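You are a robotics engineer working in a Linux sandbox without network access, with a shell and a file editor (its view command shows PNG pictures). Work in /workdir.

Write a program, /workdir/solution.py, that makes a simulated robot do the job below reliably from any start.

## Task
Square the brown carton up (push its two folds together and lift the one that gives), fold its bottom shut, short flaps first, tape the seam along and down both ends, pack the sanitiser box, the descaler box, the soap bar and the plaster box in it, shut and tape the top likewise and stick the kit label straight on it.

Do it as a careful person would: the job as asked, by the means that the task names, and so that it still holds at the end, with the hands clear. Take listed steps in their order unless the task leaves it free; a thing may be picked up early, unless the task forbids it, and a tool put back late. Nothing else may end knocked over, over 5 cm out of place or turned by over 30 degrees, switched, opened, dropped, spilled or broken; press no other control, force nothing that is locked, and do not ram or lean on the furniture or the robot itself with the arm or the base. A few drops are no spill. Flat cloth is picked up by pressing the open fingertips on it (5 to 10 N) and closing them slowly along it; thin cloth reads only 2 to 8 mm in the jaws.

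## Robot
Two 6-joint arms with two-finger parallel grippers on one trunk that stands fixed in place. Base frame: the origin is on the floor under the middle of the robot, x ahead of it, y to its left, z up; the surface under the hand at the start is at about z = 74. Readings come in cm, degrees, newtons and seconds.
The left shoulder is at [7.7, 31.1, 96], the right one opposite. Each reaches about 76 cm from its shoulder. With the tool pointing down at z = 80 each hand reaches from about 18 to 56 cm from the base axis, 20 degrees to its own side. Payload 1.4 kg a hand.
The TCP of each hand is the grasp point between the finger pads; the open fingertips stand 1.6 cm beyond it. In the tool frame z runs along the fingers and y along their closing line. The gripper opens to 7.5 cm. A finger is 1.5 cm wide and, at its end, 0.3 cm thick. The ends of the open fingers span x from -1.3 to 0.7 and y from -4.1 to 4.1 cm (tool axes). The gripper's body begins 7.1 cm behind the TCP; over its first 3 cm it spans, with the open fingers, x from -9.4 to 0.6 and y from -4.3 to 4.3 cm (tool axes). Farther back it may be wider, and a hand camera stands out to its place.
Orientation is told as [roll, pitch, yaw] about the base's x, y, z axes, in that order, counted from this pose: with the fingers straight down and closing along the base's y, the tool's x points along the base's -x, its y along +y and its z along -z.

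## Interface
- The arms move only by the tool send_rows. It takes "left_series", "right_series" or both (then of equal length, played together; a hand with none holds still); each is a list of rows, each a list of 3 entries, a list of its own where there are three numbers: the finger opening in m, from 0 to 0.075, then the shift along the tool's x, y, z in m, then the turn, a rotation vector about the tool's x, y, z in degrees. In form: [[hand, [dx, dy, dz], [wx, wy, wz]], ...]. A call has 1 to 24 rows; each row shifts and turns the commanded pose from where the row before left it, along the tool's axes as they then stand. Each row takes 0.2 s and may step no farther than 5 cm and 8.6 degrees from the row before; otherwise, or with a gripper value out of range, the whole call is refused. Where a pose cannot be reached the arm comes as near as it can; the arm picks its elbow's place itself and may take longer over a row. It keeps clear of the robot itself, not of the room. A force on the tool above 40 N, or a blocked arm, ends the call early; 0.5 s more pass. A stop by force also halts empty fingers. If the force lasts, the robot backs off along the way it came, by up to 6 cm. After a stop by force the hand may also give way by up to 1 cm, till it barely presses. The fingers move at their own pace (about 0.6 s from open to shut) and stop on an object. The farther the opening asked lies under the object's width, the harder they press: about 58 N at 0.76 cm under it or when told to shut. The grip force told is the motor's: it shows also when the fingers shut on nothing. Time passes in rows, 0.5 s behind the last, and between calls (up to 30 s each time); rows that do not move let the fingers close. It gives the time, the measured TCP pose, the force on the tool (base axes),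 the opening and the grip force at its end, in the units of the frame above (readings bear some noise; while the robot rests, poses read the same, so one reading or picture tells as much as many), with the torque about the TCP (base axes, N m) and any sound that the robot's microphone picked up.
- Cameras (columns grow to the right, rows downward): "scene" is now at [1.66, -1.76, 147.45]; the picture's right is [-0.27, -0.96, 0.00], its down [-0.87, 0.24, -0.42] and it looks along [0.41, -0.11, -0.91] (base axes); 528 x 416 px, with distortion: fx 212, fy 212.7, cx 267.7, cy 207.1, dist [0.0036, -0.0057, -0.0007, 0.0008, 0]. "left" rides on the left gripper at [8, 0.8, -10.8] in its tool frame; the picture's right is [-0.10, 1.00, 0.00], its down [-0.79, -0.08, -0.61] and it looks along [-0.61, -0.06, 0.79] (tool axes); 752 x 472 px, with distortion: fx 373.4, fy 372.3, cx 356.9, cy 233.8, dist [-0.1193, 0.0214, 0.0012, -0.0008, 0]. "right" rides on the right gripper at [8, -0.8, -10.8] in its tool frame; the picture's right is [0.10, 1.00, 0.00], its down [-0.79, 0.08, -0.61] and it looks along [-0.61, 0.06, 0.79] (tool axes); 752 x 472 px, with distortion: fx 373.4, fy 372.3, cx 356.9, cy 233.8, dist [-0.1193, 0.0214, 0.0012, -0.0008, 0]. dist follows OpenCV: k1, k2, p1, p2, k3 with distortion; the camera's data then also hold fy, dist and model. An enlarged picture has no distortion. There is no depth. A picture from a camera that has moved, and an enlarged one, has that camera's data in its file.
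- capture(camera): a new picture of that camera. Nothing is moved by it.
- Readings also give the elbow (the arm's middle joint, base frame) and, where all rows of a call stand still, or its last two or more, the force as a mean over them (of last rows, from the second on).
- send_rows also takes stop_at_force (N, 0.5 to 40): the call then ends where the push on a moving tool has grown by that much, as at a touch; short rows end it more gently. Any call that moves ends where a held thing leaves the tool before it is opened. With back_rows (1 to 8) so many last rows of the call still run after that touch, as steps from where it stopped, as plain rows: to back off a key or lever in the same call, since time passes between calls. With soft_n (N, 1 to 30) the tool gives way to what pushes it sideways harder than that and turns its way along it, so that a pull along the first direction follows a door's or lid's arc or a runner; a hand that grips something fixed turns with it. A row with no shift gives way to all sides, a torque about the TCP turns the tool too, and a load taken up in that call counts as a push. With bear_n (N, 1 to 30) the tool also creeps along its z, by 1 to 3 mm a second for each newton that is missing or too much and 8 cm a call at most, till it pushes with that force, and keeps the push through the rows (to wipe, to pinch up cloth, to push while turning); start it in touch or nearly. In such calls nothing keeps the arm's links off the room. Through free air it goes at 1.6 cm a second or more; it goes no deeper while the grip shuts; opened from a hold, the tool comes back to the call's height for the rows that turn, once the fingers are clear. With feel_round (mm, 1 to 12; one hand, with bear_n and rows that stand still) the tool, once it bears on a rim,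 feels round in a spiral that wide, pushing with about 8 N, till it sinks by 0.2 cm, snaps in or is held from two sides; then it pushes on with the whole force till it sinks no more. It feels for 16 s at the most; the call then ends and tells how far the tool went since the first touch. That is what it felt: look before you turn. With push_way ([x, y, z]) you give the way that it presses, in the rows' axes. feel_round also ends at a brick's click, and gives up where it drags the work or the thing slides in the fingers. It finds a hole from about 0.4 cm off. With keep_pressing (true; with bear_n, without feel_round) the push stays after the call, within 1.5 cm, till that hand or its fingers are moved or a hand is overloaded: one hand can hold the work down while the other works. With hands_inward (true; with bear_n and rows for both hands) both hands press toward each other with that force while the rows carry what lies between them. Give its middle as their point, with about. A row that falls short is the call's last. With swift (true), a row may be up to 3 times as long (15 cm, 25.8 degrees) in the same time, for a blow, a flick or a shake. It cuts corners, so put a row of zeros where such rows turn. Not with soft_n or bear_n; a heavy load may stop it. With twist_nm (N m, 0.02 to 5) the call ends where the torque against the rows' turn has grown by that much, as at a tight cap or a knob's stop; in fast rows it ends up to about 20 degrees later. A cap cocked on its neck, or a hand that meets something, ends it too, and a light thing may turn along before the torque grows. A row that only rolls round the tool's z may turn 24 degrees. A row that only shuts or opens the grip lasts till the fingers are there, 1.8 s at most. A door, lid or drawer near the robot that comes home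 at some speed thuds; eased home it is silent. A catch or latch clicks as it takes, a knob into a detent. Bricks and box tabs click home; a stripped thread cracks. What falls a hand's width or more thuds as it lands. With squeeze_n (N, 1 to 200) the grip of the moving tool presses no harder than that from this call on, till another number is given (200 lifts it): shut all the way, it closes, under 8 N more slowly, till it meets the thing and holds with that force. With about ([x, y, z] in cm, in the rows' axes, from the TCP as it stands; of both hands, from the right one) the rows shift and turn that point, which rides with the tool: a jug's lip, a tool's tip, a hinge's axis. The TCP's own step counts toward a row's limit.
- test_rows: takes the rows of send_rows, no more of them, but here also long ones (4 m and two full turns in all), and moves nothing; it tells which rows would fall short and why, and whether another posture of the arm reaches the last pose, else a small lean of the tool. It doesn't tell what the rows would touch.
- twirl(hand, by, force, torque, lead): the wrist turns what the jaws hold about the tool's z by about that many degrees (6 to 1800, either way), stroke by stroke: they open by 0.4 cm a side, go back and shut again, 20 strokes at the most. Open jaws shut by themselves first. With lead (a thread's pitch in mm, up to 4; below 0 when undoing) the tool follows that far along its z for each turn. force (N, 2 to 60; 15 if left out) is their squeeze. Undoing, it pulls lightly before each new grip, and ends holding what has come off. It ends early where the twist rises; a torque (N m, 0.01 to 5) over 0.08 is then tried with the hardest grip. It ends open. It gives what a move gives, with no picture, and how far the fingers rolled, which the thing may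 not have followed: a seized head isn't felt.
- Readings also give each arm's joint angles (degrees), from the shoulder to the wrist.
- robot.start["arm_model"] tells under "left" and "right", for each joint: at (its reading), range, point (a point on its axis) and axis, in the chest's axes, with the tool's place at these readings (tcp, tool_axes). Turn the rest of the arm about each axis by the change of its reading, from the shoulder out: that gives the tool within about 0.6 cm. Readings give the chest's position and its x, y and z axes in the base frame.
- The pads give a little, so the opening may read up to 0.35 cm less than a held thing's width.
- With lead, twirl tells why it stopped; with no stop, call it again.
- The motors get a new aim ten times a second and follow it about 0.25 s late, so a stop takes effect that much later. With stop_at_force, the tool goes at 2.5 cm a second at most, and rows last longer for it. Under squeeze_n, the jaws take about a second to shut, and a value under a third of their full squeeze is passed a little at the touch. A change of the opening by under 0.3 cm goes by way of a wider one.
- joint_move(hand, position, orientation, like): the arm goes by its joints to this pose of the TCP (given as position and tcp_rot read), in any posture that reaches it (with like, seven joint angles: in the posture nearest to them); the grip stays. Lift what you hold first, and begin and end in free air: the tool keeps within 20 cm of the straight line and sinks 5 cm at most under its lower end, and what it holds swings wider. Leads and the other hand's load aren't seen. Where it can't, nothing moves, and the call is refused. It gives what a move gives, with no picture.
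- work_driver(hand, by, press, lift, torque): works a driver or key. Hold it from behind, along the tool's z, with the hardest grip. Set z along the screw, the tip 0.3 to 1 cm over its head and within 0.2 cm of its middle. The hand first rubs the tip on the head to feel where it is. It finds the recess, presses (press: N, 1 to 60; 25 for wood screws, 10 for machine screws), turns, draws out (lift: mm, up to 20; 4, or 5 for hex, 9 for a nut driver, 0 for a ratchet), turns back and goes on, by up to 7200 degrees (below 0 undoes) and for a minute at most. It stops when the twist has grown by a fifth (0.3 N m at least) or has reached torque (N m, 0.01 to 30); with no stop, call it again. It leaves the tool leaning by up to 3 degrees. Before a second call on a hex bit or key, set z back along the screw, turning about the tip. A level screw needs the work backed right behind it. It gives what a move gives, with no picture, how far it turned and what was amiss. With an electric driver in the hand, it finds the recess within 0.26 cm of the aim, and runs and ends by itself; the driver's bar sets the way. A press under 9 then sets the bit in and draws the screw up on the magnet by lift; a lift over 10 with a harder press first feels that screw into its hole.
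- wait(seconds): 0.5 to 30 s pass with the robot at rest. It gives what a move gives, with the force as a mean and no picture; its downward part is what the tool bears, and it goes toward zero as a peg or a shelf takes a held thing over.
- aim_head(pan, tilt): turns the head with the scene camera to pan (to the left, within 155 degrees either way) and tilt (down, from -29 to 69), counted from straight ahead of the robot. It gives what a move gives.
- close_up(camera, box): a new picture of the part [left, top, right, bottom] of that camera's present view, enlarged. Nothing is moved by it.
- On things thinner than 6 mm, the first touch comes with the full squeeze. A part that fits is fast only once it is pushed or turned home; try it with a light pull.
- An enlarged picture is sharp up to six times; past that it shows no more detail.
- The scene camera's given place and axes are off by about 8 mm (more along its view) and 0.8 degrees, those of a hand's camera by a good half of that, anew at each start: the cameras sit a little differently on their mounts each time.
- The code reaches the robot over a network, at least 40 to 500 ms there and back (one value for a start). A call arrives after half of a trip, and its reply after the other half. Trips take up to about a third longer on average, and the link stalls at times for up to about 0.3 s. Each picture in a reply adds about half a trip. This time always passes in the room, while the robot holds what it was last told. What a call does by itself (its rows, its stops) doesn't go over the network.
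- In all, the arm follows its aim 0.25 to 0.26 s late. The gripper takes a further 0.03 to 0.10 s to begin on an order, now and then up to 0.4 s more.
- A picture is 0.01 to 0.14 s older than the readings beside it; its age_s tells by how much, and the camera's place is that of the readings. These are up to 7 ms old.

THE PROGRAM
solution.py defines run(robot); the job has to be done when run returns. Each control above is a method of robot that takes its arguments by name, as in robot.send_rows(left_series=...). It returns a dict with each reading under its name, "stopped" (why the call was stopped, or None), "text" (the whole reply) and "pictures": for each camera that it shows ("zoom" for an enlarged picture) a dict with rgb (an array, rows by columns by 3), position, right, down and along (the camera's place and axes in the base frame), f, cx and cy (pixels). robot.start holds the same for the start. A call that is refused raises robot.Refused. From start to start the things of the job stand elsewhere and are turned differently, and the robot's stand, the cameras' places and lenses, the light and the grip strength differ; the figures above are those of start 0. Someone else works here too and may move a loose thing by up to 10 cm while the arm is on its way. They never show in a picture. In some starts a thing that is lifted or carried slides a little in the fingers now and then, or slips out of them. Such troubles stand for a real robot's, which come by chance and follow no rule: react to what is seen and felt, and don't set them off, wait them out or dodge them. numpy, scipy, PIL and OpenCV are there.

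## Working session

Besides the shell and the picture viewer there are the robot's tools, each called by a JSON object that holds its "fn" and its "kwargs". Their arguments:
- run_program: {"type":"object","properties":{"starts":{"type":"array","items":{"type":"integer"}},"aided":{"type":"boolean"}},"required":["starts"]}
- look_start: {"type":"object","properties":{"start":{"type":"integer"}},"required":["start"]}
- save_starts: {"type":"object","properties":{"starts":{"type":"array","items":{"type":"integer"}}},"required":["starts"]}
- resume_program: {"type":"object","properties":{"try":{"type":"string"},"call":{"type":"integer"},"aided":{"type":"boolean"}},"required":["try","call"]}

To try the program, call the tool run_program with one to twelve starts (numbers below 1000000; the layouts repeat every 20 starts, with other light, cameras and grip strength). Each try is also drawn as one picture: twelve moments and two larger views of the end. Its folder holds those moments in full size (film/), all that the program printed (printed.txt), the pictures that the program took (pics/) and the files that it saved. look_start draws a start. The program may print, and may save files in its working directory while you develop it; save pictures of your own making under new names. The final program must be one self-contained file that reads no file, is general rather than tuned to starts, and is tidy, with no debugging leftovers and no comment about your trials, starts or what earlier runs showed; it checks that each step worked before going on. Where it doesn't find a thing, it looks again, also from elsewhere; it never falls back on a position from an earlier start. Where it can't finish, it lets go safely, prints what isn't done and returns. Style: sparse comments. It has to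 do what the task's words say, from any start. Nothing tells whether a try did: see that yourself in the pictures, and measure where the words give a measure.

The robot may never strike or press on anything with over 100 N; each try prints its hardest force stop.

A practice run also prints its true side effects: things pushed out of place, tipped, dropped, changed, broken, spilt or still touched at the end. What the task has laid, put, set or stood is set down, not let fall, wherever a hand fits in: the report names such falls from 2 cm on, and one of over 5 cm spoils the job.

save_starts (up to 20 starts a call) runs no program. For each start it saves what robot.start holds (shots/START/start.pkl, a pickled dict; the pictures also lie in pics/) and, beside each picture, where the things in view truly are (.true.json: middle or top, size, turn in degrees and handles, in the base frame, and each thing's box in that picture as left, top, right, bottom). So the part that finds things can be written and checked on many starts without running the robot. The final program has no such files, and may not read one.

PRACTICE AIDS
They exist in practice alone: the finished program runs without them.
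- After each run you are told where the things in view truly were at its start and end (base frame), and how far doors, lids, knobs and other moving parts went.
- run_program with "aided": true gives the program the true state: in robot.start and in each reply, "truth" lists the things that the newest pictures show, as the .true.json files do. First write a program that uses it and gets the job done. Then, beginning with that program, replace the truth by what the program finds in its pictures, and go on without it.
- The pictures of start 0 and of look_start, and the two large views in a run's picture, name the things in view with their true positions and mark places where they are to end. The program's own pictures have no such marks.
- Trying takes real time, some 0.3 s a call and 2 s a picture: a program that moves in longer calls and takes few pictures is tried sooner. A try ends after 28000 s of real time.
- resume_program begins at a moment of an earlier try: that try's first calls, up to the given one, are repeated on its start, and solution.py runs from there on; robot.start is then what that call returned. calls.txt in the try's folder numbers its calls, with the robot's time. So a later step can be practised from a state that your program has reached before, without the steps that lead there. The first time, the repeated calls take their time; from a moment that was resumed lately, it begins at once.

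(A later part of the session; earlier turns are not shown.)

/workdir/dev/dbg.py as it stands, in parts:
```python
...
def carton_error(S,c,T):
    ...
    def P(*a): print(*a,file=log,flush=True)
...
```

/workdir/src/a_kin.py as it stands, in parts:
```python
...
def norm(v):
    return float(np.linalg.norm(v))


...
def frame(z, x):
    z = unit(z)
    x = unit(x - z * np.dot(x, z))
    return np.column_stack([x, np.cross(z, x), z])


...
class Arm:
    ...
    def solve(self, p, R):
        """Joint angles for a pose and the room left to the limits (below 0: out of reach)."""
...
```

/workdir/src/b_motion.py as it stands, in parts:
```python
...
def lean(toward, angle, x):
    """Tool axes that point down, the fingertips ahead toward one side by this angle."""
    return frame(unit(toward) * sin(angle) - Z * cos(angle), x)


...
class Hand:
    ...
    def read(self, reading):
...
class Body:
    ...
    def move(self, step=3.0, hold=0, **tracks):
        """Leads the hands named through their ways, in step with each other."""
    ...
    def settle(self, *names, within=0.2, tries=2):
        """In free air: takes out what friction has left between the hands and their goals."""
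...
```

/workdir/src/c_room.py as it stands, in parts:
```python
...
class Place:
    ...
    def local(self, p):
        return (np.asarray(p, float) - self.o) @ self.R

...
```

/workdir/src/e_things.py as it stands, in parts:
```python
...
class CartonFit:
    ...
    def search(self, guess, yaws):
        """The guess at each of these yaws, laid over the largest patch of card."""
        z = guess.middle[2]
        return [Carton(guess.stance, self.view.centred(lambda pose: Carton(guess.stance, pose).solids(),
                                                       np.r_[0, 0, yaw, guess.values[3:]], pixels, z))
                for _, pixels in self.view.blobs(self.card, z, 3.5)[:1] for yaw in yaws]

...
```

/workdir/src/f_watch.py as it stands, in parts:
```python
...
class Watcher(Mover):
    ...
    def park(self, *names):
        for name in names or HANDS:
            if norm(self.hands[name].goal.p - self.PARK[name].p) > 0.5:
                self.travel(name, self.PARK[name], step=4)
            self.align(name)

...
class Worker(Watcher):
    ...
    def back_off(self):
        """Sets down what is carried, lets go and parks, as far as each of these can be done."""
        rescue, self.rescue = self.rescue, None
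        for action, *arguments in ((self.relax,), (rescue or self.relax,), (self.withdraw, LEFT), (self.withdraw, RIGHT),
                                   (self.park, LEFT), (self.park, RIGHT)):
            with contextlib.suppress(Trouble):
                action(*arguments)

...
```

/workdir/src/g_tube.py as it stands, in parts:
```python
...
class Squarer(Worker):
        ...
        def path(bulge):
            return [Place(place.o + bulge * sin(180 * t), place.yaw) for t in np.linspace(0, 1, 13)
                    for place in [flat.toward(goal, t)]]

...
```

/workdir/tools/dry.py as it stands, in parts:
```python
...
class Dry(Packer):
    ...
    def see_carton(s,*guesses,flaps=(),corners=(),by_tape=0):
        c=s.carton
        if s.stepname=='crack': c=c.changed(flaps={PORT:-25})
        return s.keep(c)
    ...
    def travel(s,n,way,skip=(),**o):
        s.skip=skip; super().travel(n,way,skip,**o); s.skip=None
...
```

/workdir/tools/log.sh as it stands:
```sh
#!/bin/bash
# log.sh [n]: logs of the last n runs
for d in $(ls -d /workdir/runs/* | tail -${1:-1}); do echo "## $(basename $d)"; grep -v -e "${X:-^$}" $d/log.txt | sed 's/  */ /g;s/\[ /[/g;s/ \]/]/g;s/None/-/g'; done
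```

View /workdir/runs/112_start0/film.png

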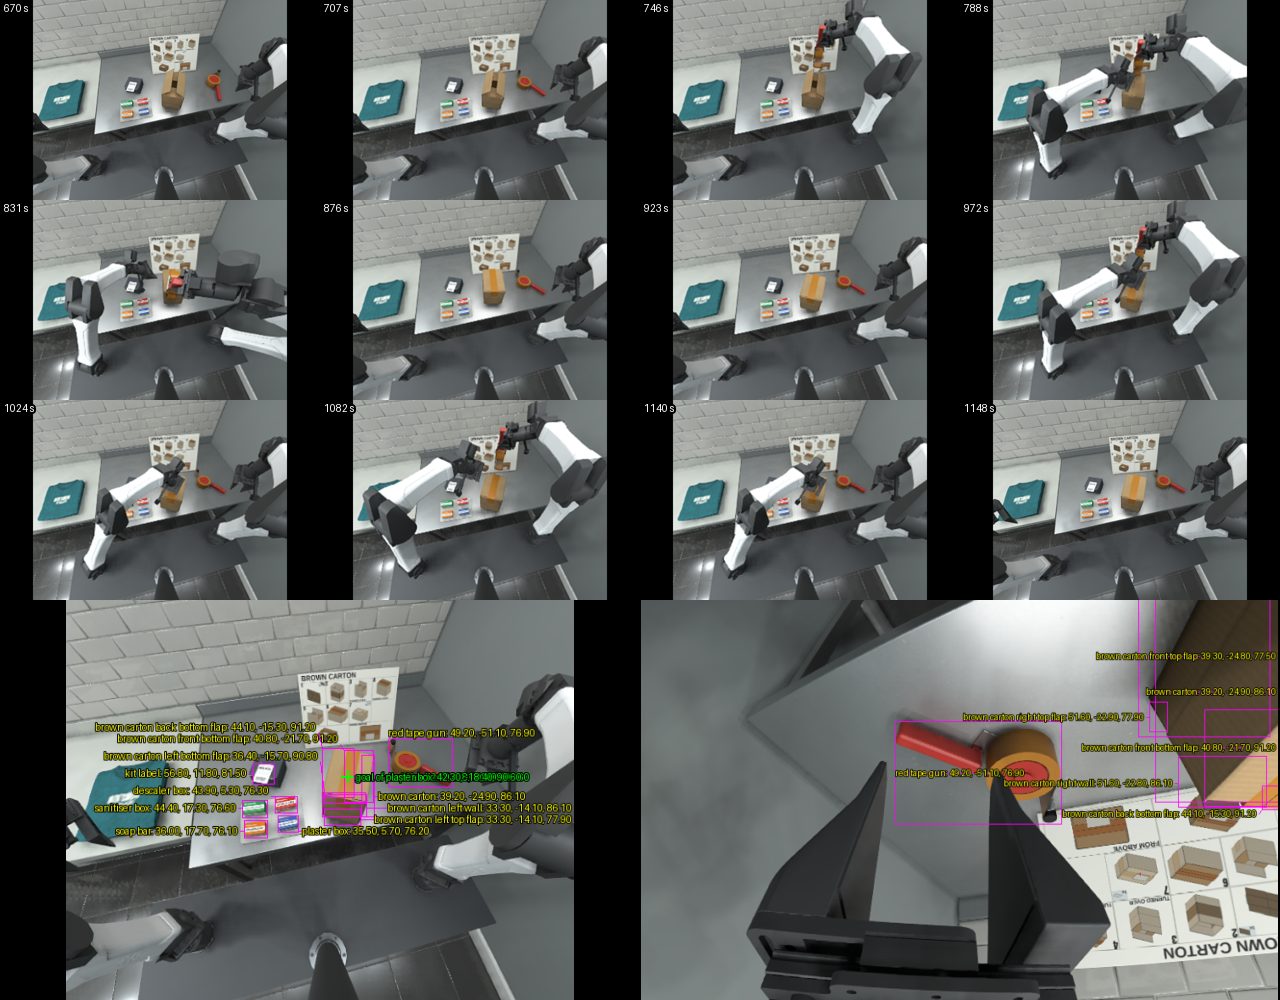

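```bash
cd /workdir; cat dev/probe.py; grep -h -o "the arm was blocked[^;]*" runs/*/log.txt runs/*/printed.txt 2>/dev/null | cut -c1-70 | sort | uniq -c | sort -rn | head
```

```text
import numpy as np, dbg
def hook(S,G,P,wrap):
    __import__('hook').hook(S,G,P,wrap)
    globals().update({k:v for k,v in S.__dict__.items() if not k.startswith('__')})
    def after(s):
        if G.first!=10: return
        h=s.left
        def trial(tag,R,R0,a,b,grip,N=11,bear=0):
            s.park(); c=s.see_carton(flaps={PORT:(30,90),STARBOARD:(30,90)}); u=c.u
            def f(z,F=ZERO,R=R): return tip(c(a,b,c.top+.15+z),R,F,grip)
            def st(): s.call('capture',camera='scene'); e=dbg.carton_error(S,c,G.T); return f'tip {c.local(h.fingertip)-(a,b,c.top)} lean {np.degrees(np.arccos(-h.R[2,2])):.0f} F {h.force@c.R} C {e[0][:2]} {e[1]:.0f} {e[3][1::2]}'
            try:
                P(tag,'room',[round(h.arm.solve(*w[:2])[1]) for w in (f(8,R=R0),f(3),f(0))])
                s.travel(LEFT,f(8,R=R0)); s.move(left=f(6,R=R0)); s.settle(LEFT); h.most_lead=6.9
                old=S.Hand.commands
                h.most_lead=10.6
                ways=[f(3,-3*Z),f(0,-N*Z)]
                s.move(left=ways,step=1,hold=2); P('  held',st())
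                if bear:
                    r=s.call('send_rows',left_series=[[grip/100,[0,0,0],[0,0,0]]]*15,bear_n=bear,push_way=(h.command[1].T@-Z).tolist(),keep_pressing=True); P('  bear',st(),r['stopped'])
                    for x in s.hands.values(): x.adrift=True
                else:
                  for d in 1,-1:
                    s.move(left=f(0,-N*Z+d*7*u),step=.7,hold=2); P('  drag',d,st())
                s.move(left=[f(0),f(7,R=R0)],step=1.5)
            except Trouble as t: P('  ',t); s.back_off()
        c=s.carton
        def op(ang,turn=-22): w=Rz(turn)@c.u; return lean(w,ang,-w)
        for ang in 35,41,47: trial(f'open {ang}',op(ang),op(47),-5,0,6)
        trial('open 35 bear',op(35),op(47),-5,0,6,8,20)
        for k,j,x in (.45,.4,-c.u),(.8,.5,-c.u),(.55,.55,c.v-c.u): 
            trial(f'shut {k} {j}',frame(j*c.u-k*c.v-Z,x),frame(.8*c.u-.8*c.v-Z,x),0,5,0)
    G.after=after
     94 the arm was blocked (hand on something outside)
      4 the arm was blocked (hand on something  
      4 the arm was blocked (hand on s
      3 the arm was blocked
      2 the arm was blocked (hand on  
      2 the arm was blocked (arm near the other arm)
      2 the arm was blocked (arm near 
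      1 the arm was blocked (hand on something o
      1 the arm was blocked (hand on 
```

```bash
cd /workdir; ls runs/112_start0; sed -n '344,348p;354p;427p;473p' runs/112_start0/calls.txt | cut -c1-260; python - <<'E'
import glob,re
n=0
for f in sorted(glob.glob('runs/*/calls.txt'))[-70:]:
    for l in open(f):
        if 'blocked' in l: print(f[5:17],l[:200].strip()); n+=1
        if n>25: break
E
```

```text
calls.txt
film
film.png
log.txt
looks.pkl
pics
printed.txt
solution.py
344 788.2 s send_rows
345 793.8 s send_rows
346 795.7 s send_rows
347 798.0 s send_rows
348 799.8 s send_rows
354 819.5 s send_rows
427 986.0 s send_rows
473 1099.1 s send_rows
```

```bash
cd /workdir; python - <<'E'
import glob,re
for f in sorted(glob.glob('runs/1*/log.txt')):
    L=open(f).read().split('\n'); step=''
    for i,l in enumerate(L):
        if l.startswith('=='): step=l.split()[2]
        if 'STOP' in l and 'blocked' in l:
            n=l.split()[1]; m=re.search(r'row (\d+) \((\w+)',l)
            hs=[x for x in L[i+1:i+3] if x.split()[:1]==[n] and x.split()[1] in 'LR']
            prev=[x for x in L[max(0,i-3):i] if 'short' in x or 'reach' in x]
            print(f[5:16],step,n,m.groups() if m else l,''.join(x.split()[1] for x in hs),'LIM' if prev else '',l.split('blocked')[1][:12])
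E
```

```text
102_start6/ call 13 ('1', 'left')    (hand on so
105_start6/ call 40 left 40 24 1  STOP row 19 of 24 f 19.0 lead 22.0 deg 32 [-0.3 12.   5.5 14.6  0.   0. ] and): the arm was blocked (hand on     (hand on 
105_start6/ call 40 left 40 1 1 8.8/13 9.7/14 10.6/16 11.5/17 STOP row 1 of 1 f 8.0 lead 12.4 deg 17 [-0.6  6.5  3.2  7.5  1.3 -0.5] nd): the arm was blocked (hand on s    (hand on s
105_start6/ call 40 left 40 4 1.4 10.1/14 STOP row 4 of 4 f 11.2 lead 15.2 deg 21 [-0.4  8.2  4.4  8.   0.9  0.5] nd): the arm was blocked (hand on s    (hand on s
105_start6/ call 40 left 40 2 2 8.5/14 12.0/17 STOP row 2 of 2 f 12.0 lead 15.6 deg 21 [-0.5  8.3  4.8  8.3  0.4 -0.1] nd): the arm was blocked (hand on s    (hand on s
105_start6/ call 40 left 40 8 0.5 8.5/13 12.1/18 STOP row 8 of 8 f 12.0 lead 15.7 deg 22 [-0.5  8.5  4.2  8.9  0.7 -0.3] nd): the arm was blocked (hand on s    (hand on s
107_start0/ tape 323 ('14', 'left') L   (hand on so
107_start0/ tape 324 ('6', 'left') LR   (hand on so
107_start0/ tape 325 ('6', 'left') LR   (hand on so
107_start0/ tape 326 ('6', 'left') LR   (hand on so
107_start0/ tape 356 ('14', 'left') L   (hand on so
107_start0/ tape 386 ('14', 'left') L   (hand on so
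107_start10 turn_over 369 ('3', 'left') LR   (hand on so
107_start10 turn_over 396 ('13', 'left') LR   (hand on so
107_start3/ tape 289 ('14', 'left') L   (hand on so
107_start3/ tape 290 ('6', 'left') LR   (hand on so
107_start3/ tape 291 ('6', 'left') LR   (hand on so
107_start3/ tape 292 ('6', 'left') LR   (hand on so
111_start0/ call 314 ('13', 'left') L   (hand on so
111_start0/ call 315 ('5', 'left') LR   (hand on so
111_start0/ call 316 ('5', 'left') LR   (hand on so
111_start0/ call 317 ('5', 'left') LR   (hand on so
111_start0/ call 331 ('11', 'left') L   (hand on so
111_start0/ call 332 ('4', 'left') LR   (hand on so
111_start0/ call 333 ('4', 'left') LR   (hand on so
111_start0/ call 334 ('4', 'left') LR   (hand on so
112_start0/ tape 346 ('3', 'left') L  ; the comman
112_start0/ tape 347 ('5', 'left') LR  ; the comman
112_start0/ tape 354 ('13', 'left') RL  ; the comman
112_start0/ tape 427 ('8', 'left') RL   (hand on so
112_start0/ tape 473 ('2', 'left') RL   (hand on so
```

```bash
cd /workdir; grep -A60 "== end" runs/111_start0/log.txt | grep -v "see#\|^ *[0-9]* [LR] " | sed 's/  */ /g' | cut -c1-150
cat > dev/probe.py <<'E'
import numpy as np, dbg
def hook(S,G,P,wrap):
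    __import__('hook').hook(S,G,P,wrap)
    globals().update({k:v for k,v in S.__dict__.items() if not k.startswith('__')})
    def after(s):
        h=s.left
        def trial(tag,R,R0,a,b,grip,N=13,**o):
            s.park(); c=s.see_carton(flaps={PORT:(30,90),STARBOARD:(30,90)}); u=c.u
            def f(z,F=ZERO,R=R): return tip(c(a,b,c.top+.15+z),R,F,grip)
            def st(): e=dbg.carton_error(S,c,G.T); return f'tip {c.local(h.fingertip)-(a,b,c.top)} lean {np.degrees(np.arccos(-h.R[2,2])):.0f} F {h.force@c.R} ld {norm(h.command[0]-h.told[0]):.1f} C {e[0][:2]} {e[1]:.0f} {e[3][1::2]}'
            try:
                P(tag,'room',[round(h.arm.solve(*w[:2])[1]) for w in (f(8,R=R0),f(3),f(0))])
                s.travel(LEFT,f(8,R=R0)); s.move(left=f(6,R=R0)); s.settle(LEFT); h.most_lead=30
                s.move(left=[f(3,-3*Z),f(0,-N*Z)],step=1,hold=2,**o); P('  held',st()); P(s.reply['text'][:200].replace('\n',' | '))
                for d in -1,1:
                    s.move(left=f(0,-N*Z+d*8*u),right=s.right.goal,step=.7,hold=2,**o); P('  drag',d,st())
                s.move(left=[f(0),f(7,R=R0)],step=1.5,**o); P('  free err',h.p-h.goal.p)
            except Trouble as t: P('  ',t); s.back_off()
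        c=s.carton
        def op(ang,turn=-22): w=Rz(turn)@c.u; return lean(w,ang,-w)
        trial('open 47 soft',op(47),op(47),-5,0,6,soft_n=30)
        trial('open 35 soft 20',op(35),op(47),-5,0,6,20,soft_n=30)
        for k,j,x in (.7,.45,-c.u),(.45,.45,-c.u):
            trial(f'shut {k} {j}',frame(j*c.u-k*c.v-Z,x),frame(.8*c.u-.8*c.v-Z,x),-1,5,0,18,soft_n=30)
    G.after=after
E
cat > solution.py <<'E'
import sys
sys.path.insert(0,'/workdir/dev')
import dbg
def run(robot): dbg.run(robot,9,[],__import__('probe').hook)
E
```

```text
== end call 287 t 0
open 35 room [13, 1, 6]
 held tip [-0.1 -0.7 0.6] lean 36 F [ 1.3 -1.7 12. ] C [-0.2 0.2] -0 [90, 89]
 drag 1 tip [ 1.6 -0.1 1.1] lean 39 F [-3.2 -0.9 6.8] C [1.3 0.9] 0 [86, 82]
 drag -1 tip [-0.6 -0.3 0.9] lean 35 F [ 3.5 0.6 12.8] C [-0.2 0.9] 0 [90, 86]
open 41 room [11, 10, 14]
 held tip [-0.4 -0.7 0.6] lean 41 F [-1.1 -0.7 14.9] C [-0.3 0.1] -0 [90, 88]
 drag 1 tip [ 1.2 -0.5 0.7] lean 44 F [-3.7 0.2 9.2] C [1.2 0.4] 1 [90, 87]
 STOP 314 stopped in row 13 (left hand): the arm was blocked (hand on something outside); the comman
 STOP 315 stopped in row 5 (left hand): the arm was blocked (hand on something outside); the command
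 STOP 316 stopped in row 5 (left hand): the arm was blocked (hand on something outside); the command
 STOP 317 stopped in row 5 (left hand): the arm was blocked (hand on something outside); the command
 a move was stopped: stopped in row 5 (left hand): the arm was blocked (hand on something outside); the commanded pose is now the measured one
open 47 room [11, 20, 24]
 STOP 331 stopped in row 11 (left hand): the arm was blocked (hand on something outside); the comman
 STOP 332 stopped in row 4 (left hand): the arm was blocked (hand on something outside); the command
 STOP 333 stopped in row 4 (left hand): the arm was blocked (hand on something outside); the command
 STOP 334 stopped in row 4 (left hand): the arm was blocked (hand on something outside); the command
 a move was stopped: stopped in row 4 (left hand): the arm was blocked (hand on something outside); the commanded pose is now the measured one
open 35 bear room [15, 2, 7]
 held tip [-0.2 -0.7 0.8] lean 36 F [ 0.6 -1.6 8.4] C [-0.2 0.1] -0 [89, 86]
 bear tip [-0.2 -1. 0.5] lean 38 F [-5. -0.6 18.3] C [-0.2 -0.1] -0 [90, 88] None
shut 0.45 0.4 room [0, -21, -17]
 the left hand cannot reach [ 50. -11. 96.]
shut 0.8 0.5 room [0, -10, -6]
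 the left hand cannot reach [ 50. -10. 93.]
shut 0.55 0.55 room [1, -7, -3]
 the left hand cannot reach [ 50. -10. 93.]
```

{"fn": "resume_program", "kwargs": {"try": "107_start0", "call": 287, "aided": true}}

```text
start 0: the program ran to its end; ended at 864 s after 77 calls; force stops 0; side effects: none; picture: runs/113_start0/film.png
truly, at the start (base frame, cm): brown carton middle [42.5, -13.9, 74.2], turned -89.0 degrees; sanitiser box middle [44.4, 17.3, 76.6], turned -95.0 degrees; brown carton inside top [38.1, -14.0, 81.3], turned -89.0 degrees; descaler box middle [43.9, 5.3, 76.3], turned -90.0 degrees; soap bar middle [36.0, 17.7, 76.1], turned -95.0 degrees; plaster box middle [35.5, 5.7, 76.2], turned -90.0 degrees; kit label middle [56.8, 11.8, 81.5], turned -113.0 degrees; brown carton left bottom flap middle [34.2, -11.1, 74.8], turned to 0.0 degrees (shut 90.0, open 0.0); brown carton front bottom flap middle [33.9, -14.1, 74.2], turned to 0.0 degrees (shut 90.0, open 0.0); brown carton left wall middle [42.5, -10.9, 74.8], turned to 2.0 degrees (shut 90.0, open 0.0); brown carton back bottom flap middle [34.2, -28.1, 75.1], turned to 0.0 degrees (shut 90.0, open 0.0); brown carton back wall middle [42.8, -27.9, 75.1], turned to 178.0 degrees (shut 90.0, open 0.0); brown carton left top flap middle [50.7, -10.8, 74.8], turned to 0.0 degrees (shut 90.0, open 0.0); brown carton front top flap middle [51.2, -13.8, 74.2], turned to 0.0 degrees (shut 90.0, open 0.0); brown carton back top flap middle [51.4, -27.8, 75.1], turned to 0.0 degrees (shut 90.0, open 0.0); stores board middle [40.0, 11.5, 74.4], turned -93.0 degrees
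truly, at the end (base frame, cm): brown carton middle [42.0, -25.3, 86.1], turned -19.0 degrees; sanitiser box middle [44.4, 17.3, 76.6], turned -95.0 degrees; brown carton inside top [44.3, -18.5, 90.6], turned -19.0 degrees; descaler box middle [43.9, 5.3, 76.3], turned -90.0 degrees; soap bar middle [36.0, 17.7, 76.1], turned -95.0 degrees; plaster box middle [35.5, 5.7, 76.2], turned -90.0 degrees; kit label middle [56.8, 11.8, 81.5], turned -113.0 degrees; brown carton front bottom flap middle [42.9, -22.6, 93.4], turned to 52.8 degrees (shut 90.0, open 0.0); brown carton left bottom flap middle [38.3, -16.6, 90.9], turned to 88.7 degrees (shut 90.0, open 0.0); red tape gun middle [46.8, -57.0, 76.9], turned -20.0 degrees; brown carton left wall middle [35.0, -15.3, 86.1], turned to 87.3 degrees (shut 90.0, open 0.0); brown carton front top flap middle [42.0, -25.3, 77.5], turned to 1.2 degrees (shut 90.0, open 0.0); brown carton right bottom flap middle [50.9, -20.7, 90.9], turned to 88.7 degrees (shut 90.0, open 0.0); brown carton back bottom flap middle [46.3, -14.7, 93.4], turned to 53.2 degrees (shut 90.0, open 0.0); brown carton left top flap middle [35.0, -15.3, 77.9], turned to 0.0 degrees (shut 90.0, open 0.0); brown carton right wall middle [54.2, -22.0, 86.1], turned to 87.3 degrees (shut 90.0, open 0.0)
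truly, parts that move: brown carton left bottom flap turns from 90 (shut) to 0 (open) degrees: 0 at the start, 0 to 90 on the way, 88.7 at the end; brown carton front bottom flap turns from 90 (shut) to 0 (open) degrees: 0 at the start, 0 to 90.3 on the way, 52.8 at the end; brown carton left wall turns from 90 (shut) to 0 (open) degrees: 2 at the start, 2 to 89.4 on the way, 87.3 at the end; brown carton back bottom flap turns from 90 (shut) to 0 (open) degrees: 0 at the start, 0 to 90.3 on the way, 53.2 at the end; brown carton back wall turns from 90 (shut) to 0 (open) degrees: 178 at the start, 90.6 to 178 on the way, 92.7 at the end; brown carton left top flap turns from 90 (shut) to 0 (open) degrees: 0 at the start, 0 to 0 on the way, 0 at the end; brown carton front top flap turns from 90 (shut) to 0 (open) degrees: 0 at the start, -1.1 to 1.2 on the way, 1.2 at the end; brown carton back top flap turns from 90 (shut) to 0 (open) degrees: 0 at the start, -0.5 to 1.7 on the way, 1 at the end
```

```bash
cd /workdir; X="see#" tools/log.sh 1 | cut -c1-260
```

```text
## 113_start0
resumed /workdir/runs/107_start0/states.pkl 10
== end call 287 t 0
open 47 soft room [13, 22, 27]
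 STOP 296 stopped in row 12 (left hand): the arm was blocked (hand on something outside); the comman
 296 L [-5.9 0.4 18.6] err [1. -1.5 1.7] [-5. -2. -0.] F [0. 1. 4.] o 5.97 ld 0.0 lbf=89 fbf=69 bbf=81 lw=89 rbf=89 bw=91 rw=89 C[44.3 -18.9 86.1] -23 up[-0. -0. -1.]
 STOP 297 stopped in row 5 (left hand): the arm was blocked (hand on something outside); the command
 297 L [-5.9 0.4 18.6] err [0.7 -0.2 1.3] [-3. -2. 0.] F [-0. 0. 4.] o 5.97 ld 0.0 lbf=89 bbf=81 fbf=81 lw=89 bw=91 rbf=89 rw=89 C[44.3 -18.9 86.1] -23 up[-0. 0. -1.]
 297 R [-6.6 -33. 28.] err [0.1 -0. -0.1] [0. 0. -0.] F [0. -1. -1.] o 0.01 ld 0.0
 STOP 298 stopped in row 5 (left hand): the arm was blocked (hand on something outside); the command
 298 L [-5.9 0.4 18.6] err [0.9 -0.5 1.6] [-3. -2. 0.] F [1. 0. 3.] o 5.97 ld 0.0 lbf=89 fbf=78 bbf=79 lw=89 bw=91 rbf=89 rw=89 C[44.3 -18.9 86.1] -23 up[-0. 0. -1.]
 298 R [-6.6 -33. 28.] err [-0. -0. 0.1] [-0. -0. 0.] F [0. 0. 0.] o 0.01 ld 0.0
 STOP 299 stopped in row 5 (left hand): the arm was blocked (hand on something outside); the command
 299 L [-5.9 0.4 18.6] err [0.8 -0.4 1.4] [-3. -3. 0.] F [-1. -0. 4.] o 5.97 ld 0.0 lbf=89 bbf=79 fbf=79 lw=89 bw=91 rbf=89 rw=89 C[44.3 -18.9 86.1] -23 up[-0. 0. -1.]
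 299 R [-6.6 -33. 28.] err [-0. -0. 0.1] [-0. -0. 0.] F [0. -0. -0.] o 0.01 ld 0.0
 STOP 300 stopped in row 5 (left hand): the arm was blocked (hand on something outside); the command
 300 L [-5.9 0.4 18.6] err [0.9 -0.5 1.5] [-3. -2. 1.] F [0. -0. 4.] o 5.97 ld 0.0 lbf=89 bbf=79 fbf=78 lw=89 bw=91 rbf=89 rw=89 C[44.2 -18.9 86.1] -23 up[-0. 0. -1.]
 300 R [-6.6 -33. 28.] err [-0. -0. 0.] [-0. -0. 0.] F [0. -0. 0.] o 0.01 ld 0.0
 STOP 301 stopped in row 5 (left hand): the arm was blocked (hand on something outside); the command
 301 L [-5.9 0.4 18.6] err [0.8 -0.3 1.6] [-2. -3. 0.] F [0. -0. 4.] o 5.97 ld 0.0 lbf=89 bbf=77 fbf=78 lw=89 bw=91 rbf=89 rw=89 C[44.2 -18.9 86.1] -23 up[-0. 0. -1.]
 301 R [-6.6 -33. 28.] err [-0. -0. 0.] [-0. -0. 0.] F [-0. -0. -1.] o 0.01 ld 0.0
 STOP 302 stopped in row 5 (left hand): the arm was blocked (hand on something outside); the command
 302 L [-5.9 0.4 18.6] err [0.7 -0.2 1.4] [-2. -2. 1.] F [0. 0. 3.] o 5.97 ld 0.0 lbf=89 bbf=80 fbf=80 lw=89 bw=91 rbf=89 rw=89 C[44.2 -18.9 86.1] -23 up[-0. 0. -1.]
 302 R [-6.6 -33. 28.] err [-0. -0. 0.] [-0. -0. -0.] F [-0. -1. -1.] o 0.01 ld 0.0
 STOP 303 stopped in row 5 (left hand): the arm was blocked (hand on something outside); the command
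 303 L [-5.9 0.4 18.6] err [0.8 -0.2 1.6] [-2. -3. 0.] F [0. 1. 4.] o 5.97 ld 0.0 lbf=89 bbf=76 fbf=78 lw=89 bw=91 rbf=89 rw=89 C[44.2 -18.9 86.1] -23 up[-0. 0. -1.]
 303 R [-6.6 -33. 28.] err [-0. -0. 0.] [-0. -0. 0.] F [-0. 0. 0.] o 0.01 ld 0.0
 STOP 304 stopped in row 5 (left hand): the arm was blocked (hand on something outside); the command
 304 L [-5.9 0.4 18.6] err [0.9 -0.3 1.7] [-3. -3. 1.] F [0. -0. 4.] o 5.97 ld 0.0 lbf=89 bbf=76 fbf=76 lw=89 bw=91 rbf=89 rw=89 C[44.2 -18.9 86.1] -23 up[-0. 0. -1.]
 304 R [-6.6 -33. 28.] err [-0. -0.1 0.] [-0. -0. -0.] F [0. 0. 0.] o 0.01 ld 0.0
 STOP 305 stopped in row 5 (left hand): the arm was blocked (hand on something outside); the command
 305 L [-5.9 0.4 18.6] err [0.8 -0.2 1.7] [-2. -2. 1.] F [-0. 1. 3.] o 5.97 ld 0.0 lbf=89 bbf=76 fbf=78 lw=89 bw=91 rbf=89 rw=89 C[44.2 -18.9 86.1] -23 up[-0. 0. -1.]
 305 R [-6.6 -33. 28.] err [-0. -0. 0.] [-0. 0. 0.] F [0. 0. 0.] o 0.01 ld 0.0
 held tip [-0.1 0.3 0.7] lean 47 F [0.2 -0.9 10.4] ld 7.0 C [-0.3 -0.1] -0 [87, 89]
clock: 713.8 | left_position: [40.03, -14.95, 92.27] | left_tcp_rot: [0.3, -44.2, -43.7] | left_force: [-0.1, -0.9, 10.4] | left_torque: [-0.01, -0.07, 0.05] | left_opening: 5.96 | left_gripper_force: 0.2 | left_jo
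 drag -1 tip [-0.6 -0.1 0.6] lean 47 F [1.6 0.1 10.2] ld 6.9 C [-0.3 -0.1] -0 [90, 90]
 drag 1 tip [1.3 1. 0.7] lean 49 F [-1.5 0.6 8.8] ld 7.0 C [-0.3 -0.1] -0 [87, 90]
 free err [-0.2 0.5 -0.5]
open 35 soft 20 room [13, 1, 6]
 held tip [-0.8 -0.1 0.1] lean 34 F [-0. -1.3 20.3] ld 12.5 C [-0.3 0.2] -1 [90, 89]
clock: 747.7 | left_position: [39.15, -15.1, 92.13] | left_tcp_rot: [-1.6, -30.9, -42.9] | left_force: [-0.5, -1.2, 20.3] | left_mean force: [-0.17, -1.23, 19.96] | left_torque: [0.14, -0.28, -0.05] | left_openin
 STOP 320 stopped in row 8 (left hand): the arm was blocked (hand on something outside); the command
 320 L [-5.7 0.3 18.8] err [-0.6 -0.6 1.] [-2. 1. -0.] F [-1. -0. 5.] o 6.02 ld 0.0 lbf=89 fbf=83 bbf=86 lw=89 bw=91 rbf=89 rw=89 C[44.1 -18.7 86.1] -23 up[-0. -0. -1.]
 320 R [-6.3 -32.9 28.] err [0. -0. -0.] [-0. -0. -0.] F [-1. 0. 0.] o 0.01 ld 0.0
 STOP 321 stopped in row 8 (left hand): the arm was blocked (hand on something outside); the command
 321 L [-5.7 0.3 18.8] err [-0.6 -0.6 0.8] [-1. 1. -1.] F [-1. 1. 6.] o 5.98 ld 0.0 lbf=90 fbf=87 bbf=88 lw=89 bw=91 rbf=90 rw=89 C[44.1 -18.7 86.1] -23 up[-0. 0. -1.]
 321 R [-6.3 -32.9 28.] err [0. 0. -0.] [-0. -0. 0.] F [0. -0. -1.] o 0.01 ld 0.0
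 STOP 322 stopped in row 8 (left hand): the arm was blocked (hand on something outside); the command
 322 L [-5.7 0.3 18.8] err [-0.5 -0.6 0.8] [-1. 0. -1.] F [-1. 0. 6.] o 5.98 ld 0.0 lbf=90 fbf=87 bbf=88 lw=89 bw=91 rbf=90 rw=89 C[44.1 -18.7 86.1] -23 up[-0. -0. -1.]
 322 R [-6.3 -32.9 28.] err [0. 0. -0.] [-0. -0. 0.] F [-2. -0. -0.] o 0.01 ld 0.0
 STOP 323 stopped in row 8 (left hand): the arm was blocked (hand on something outside); the command
 323 L [-5.7 0.3 18.8] err [-0.6 -0.6 0.5] [-0. 0. -1.] F [-1. 1. 6.] o 5.95 ld 0.0 lbf=90 fbf=89 bbf=89 lw=89 bw=91 rbf=90 rw=89 C[44.1 -18.7 86.1] -23 up[-0. -0. -1.]
 323 R [-6.3 -32.9 28.] err [0. -0. -0.] [-0. -0. -0.] F [1. -0. 1.] o 0.01 ld 0.0
 STOP 324 stopped in row 8 (left hand): the arm was blocked (hand on something outside); the command
 324 L [-5.7 0.3 18.8] err [-0.5 -0.7 0.8] [-1. 0. -1.] F [-2. 1. 5.] o 6.0 ld 0.0 lbf=90 fbf=86 bbf=87 lw=89 bw=91 rbf=90 rw=89 C[44.1 -18.7 86.1] -23 up[-0. -0. -1.]
 324 R [-6.3 -32.9 28.] err [0. -0. 0.] [-0. -0. 0.] F [-0. -0. -1.] o 0.01 ld 0.0
 STOP 325 stopped in row 8 (left hand): the arm was blocked (hand on something outside); the command
 325 L [-5.7 0.3 18.8] err [-0.5 -0.7 1.] [-1. -0. -1.] F [-1. 1. 5.] o 5.99 ld 0.0 lbf=89 fbf=84 bbf=85 lw=89 bw=91 rbf=89 rw=89 C[44.1 -18.7 86.1] -23 up[-0. 0. -1.]
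 325 R [-6.3 -32.9 28.] err [0. -0. 0.] [-0. -0. -0.] F [2. 0. -0.] o 0.01 ld 0.0
 STOP 326 stopped in row 8 (left hand): the arm was blocked (hand on something outside); the command
 326 L [-5.7 0.3 18.8] err [-0.5 -0.7 1.1] [-1. -0. -1.] F [-2. 2. 5.] o 5.99 ld 0.0 lbf=89 fbf=83 bbf=84 lw=89 bw=91 rbf=89 rw=89 C[44.1 -18.8 86.1] -23 up[-0. 0. -1.]
 326 R [-6.3 -32.9 28.] err [0. 0. 0.] [-0. -0. 0.] F [0. -0. 0.] o 0.01 ld 0.0
 STOP 327 stopped in row 8 (left hand): the arm was blocked (hand on something outside); the command
 327 L [-5.7 0.3 18.8] err [-0.5 -0.8 1.2] [-1. -0. -1.] F [-2. 3. 5.] o 5.99 ld 0.0 lbf=89 fbf=82 bbf=84 lw=88 bw=92 rbf=89 rw=88 C[44.1 -18.8 86.1] -23 up[-0. -0. -1.]
 327 R [-6.3 -32.9 28.] err [0. -0. 0.] [-0. -0. -0.] F [-0. -0. -0.] o 0.01 ld 0.0
 drag -1 tip [-0.8 -0.5 0.4] lean 35 F [2.1 -1. 16.4] ld 9.2 C [-0.2 0.1] 0 [90, 90]
 drag 1 tip [-0.3 -0.4 0.4] lean 36 F [-6.9 -1. 19.6] ld 9.2 C [-0.2 0.1] 0 [90, 90]
 free err [-0.1 0.2 -1.3]
shut 0.7 0.45 room [8, -6, -2]
 held tip [-0.7 -0.1 0.2] lean 40 F [-1.3 1.1 16.8] ld 11.2 C [-0.3 -0.2] 0 [90, 53]
clock: 805.2 | left_position: [45.7, -12.09, 92.4] | left_tcp_rot: [-36.9, -10.9, -10.1] | left_force: [-0.8, 1.5, 16.8] | left_mean force: [-0.96, 0.76, 16.77] | left_torque: [-0.16, 0.04, -0.01] | left_opening:
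 STOP 341 stopped in row 8 (left hand): the arm was blocked (hand on something outside); the command
 341 L [-1.5 5.8 18.7] err [-1. -0.3 1.4] [-1. 2. -1.] F [-1. 1. 0.] o 0.0 ld 0.0 bbf=62 bw=92 lbf=88 fbf=53 rbf=89 lw=88 rw=88 C[44.7 -19.5 86.1] -23 up[-0. -0. -1.]
 341 R [-6.8 -33.1 28.] err [0. 0. 0.] [-0. -0. 0.] F [-1. 0. 0.] o 0.01 ld 0.0
 STOP 342 stopped in row 7 (left hand): the arm was blocked (hand on something outside); the command
 342 L [-1.5 5.8 18.7] err [-0.7 -0.5 0.6] [-1. 2. -1.] F [2. 0. 3.] o 0.0 ld 0.0 bbf=72 bw=92 lbf=88 fbf=53 rbf=89 lw=88 rw=88 C[44.6 -19.5 86.1] -23 up[0. -0. -1.]
 342 R [-6.8 -33.1 28.] err [0. -0. 0.] [-0. -0. -0.] F [-0. -0. -0.] o 0.01 ld 0.0
 STOP 343 stopped in row 7 (left hand): the arm was blocked (hand on something outside); the command
 343 L [-1.5 5.8 18.7] err [-0.9 -0.4 -0.2] [-0. 2. -1.] F [0. 0. 3.] o 0.0 ld 0.0 bbf=78 bw=92 lbf=88 fbf=53 rbf=89 lw=88 rw=88 C[44.7 -19.4 86.1] -23 up[-0. 0. -1.]
 343 R [-6.8 -33.1 28.] err [0. -0. 0.] [-0. -0. -0.] F [-1. 0. -0.] o 0.01 ld 0.0
 STOP 344 stopped in row 7 (left hand): the arm was blocked (hand on something outside); the command
 344 L [-1.5 5.8 18.7] err [-0.8 -0.4 0.7] [-1. 2. -1.] F [0. 0. 4.] o 0.0 ld 0.0 bbf=81 bw=92 lbf=89 fbf=53 rbf=89 lw=88 rw=88 C[44.6 -19.3 86.1] -23 up[-0. -0. -1.]
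 344 R [-6.8 -33.1 28.] err [0. -0. 0.] [-0. -0. -0.] F [0. 1. -1.] o 0.01 ld 0.0
 STOP 345 stopped in row 7 (left hand): the arm was blocked (hand on something outside); the command
 345 L [-1.5 5.8 18.7] err [-1.2 -0.2 -0.2] [1. 3. -1.] F [-0. 1. 2.] o 0.0 ld 0.0 bbf=73 bw=92 lbf=88 fbf=53 rbf=89 lw=88 rw=88 C[44.6 -19.3 86.1] -23 up[0. -0. -1.]
 345 R [-6.8 -33.1 28.] err [0. -0. 0.] [-0. -0. -0.] F [-1. -1. -0.] o 0.01 ld 0.0
 STOP 346 stopped in row 7 (left hand): the arm was blocked (hand on something outside); the command
 346 L [-1.5 5.8 18.7] err [-0.7 -0.5 0.6] [-1. 2. -1.] F [0. 1. 4.] o 0.0 ld 0.0 bbf=77 bw=92 lbf=88 fbf=53 rbf=89 lw=88 rw=88 C[44.6 -19.3 86.1] -23 up[-0. -0. -1.]
 346 R [-6.8 -33.1 28.] err [0. 0. 0.] [-0. -0. 0.] F [-1. 1. 0.] o 0.01 ld 0.0
 STOP 347 stopped in row 7 (left hand): the arm was blocked (hand on something outside); the command
 347 L [-1.5 5.8 18.7] err [-1. -0.3 0.7] [-0. 2. -1.] F [1. -1. 4.] o 0.0 ld 0.0 bbf=73 bw=92 lbf=88 fbf=53 rbf=89 lw=88 rw=88 C[44.5 -19.1 86.1] -23 up[-0. -0. -1.]
 347 R [-6.8 -33.1 28.] err [0. -0. 0.] [-0. -0. -0.] F [0. 1. -0.] o 0.01 ld 0.0
 drag -1 tip [-1.1 -0.3 0.1] lean 39 F [2.2 0.5 16.4] ld 10.2 C [-0.4 -0.2] 1 [90, 53]
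 drag 1 tip [0.5 -0.1 0.] lean 41 F [-7.7 0.5 17.2] ld 10.8 C [0.6 -0.3] 1 [90, 53]
 free err [-0.1 0.1 -1.6]
shut 0.45 0.45 room [10, -9, -4]
 the left hand cannot reach [45. -13. 93.]
```

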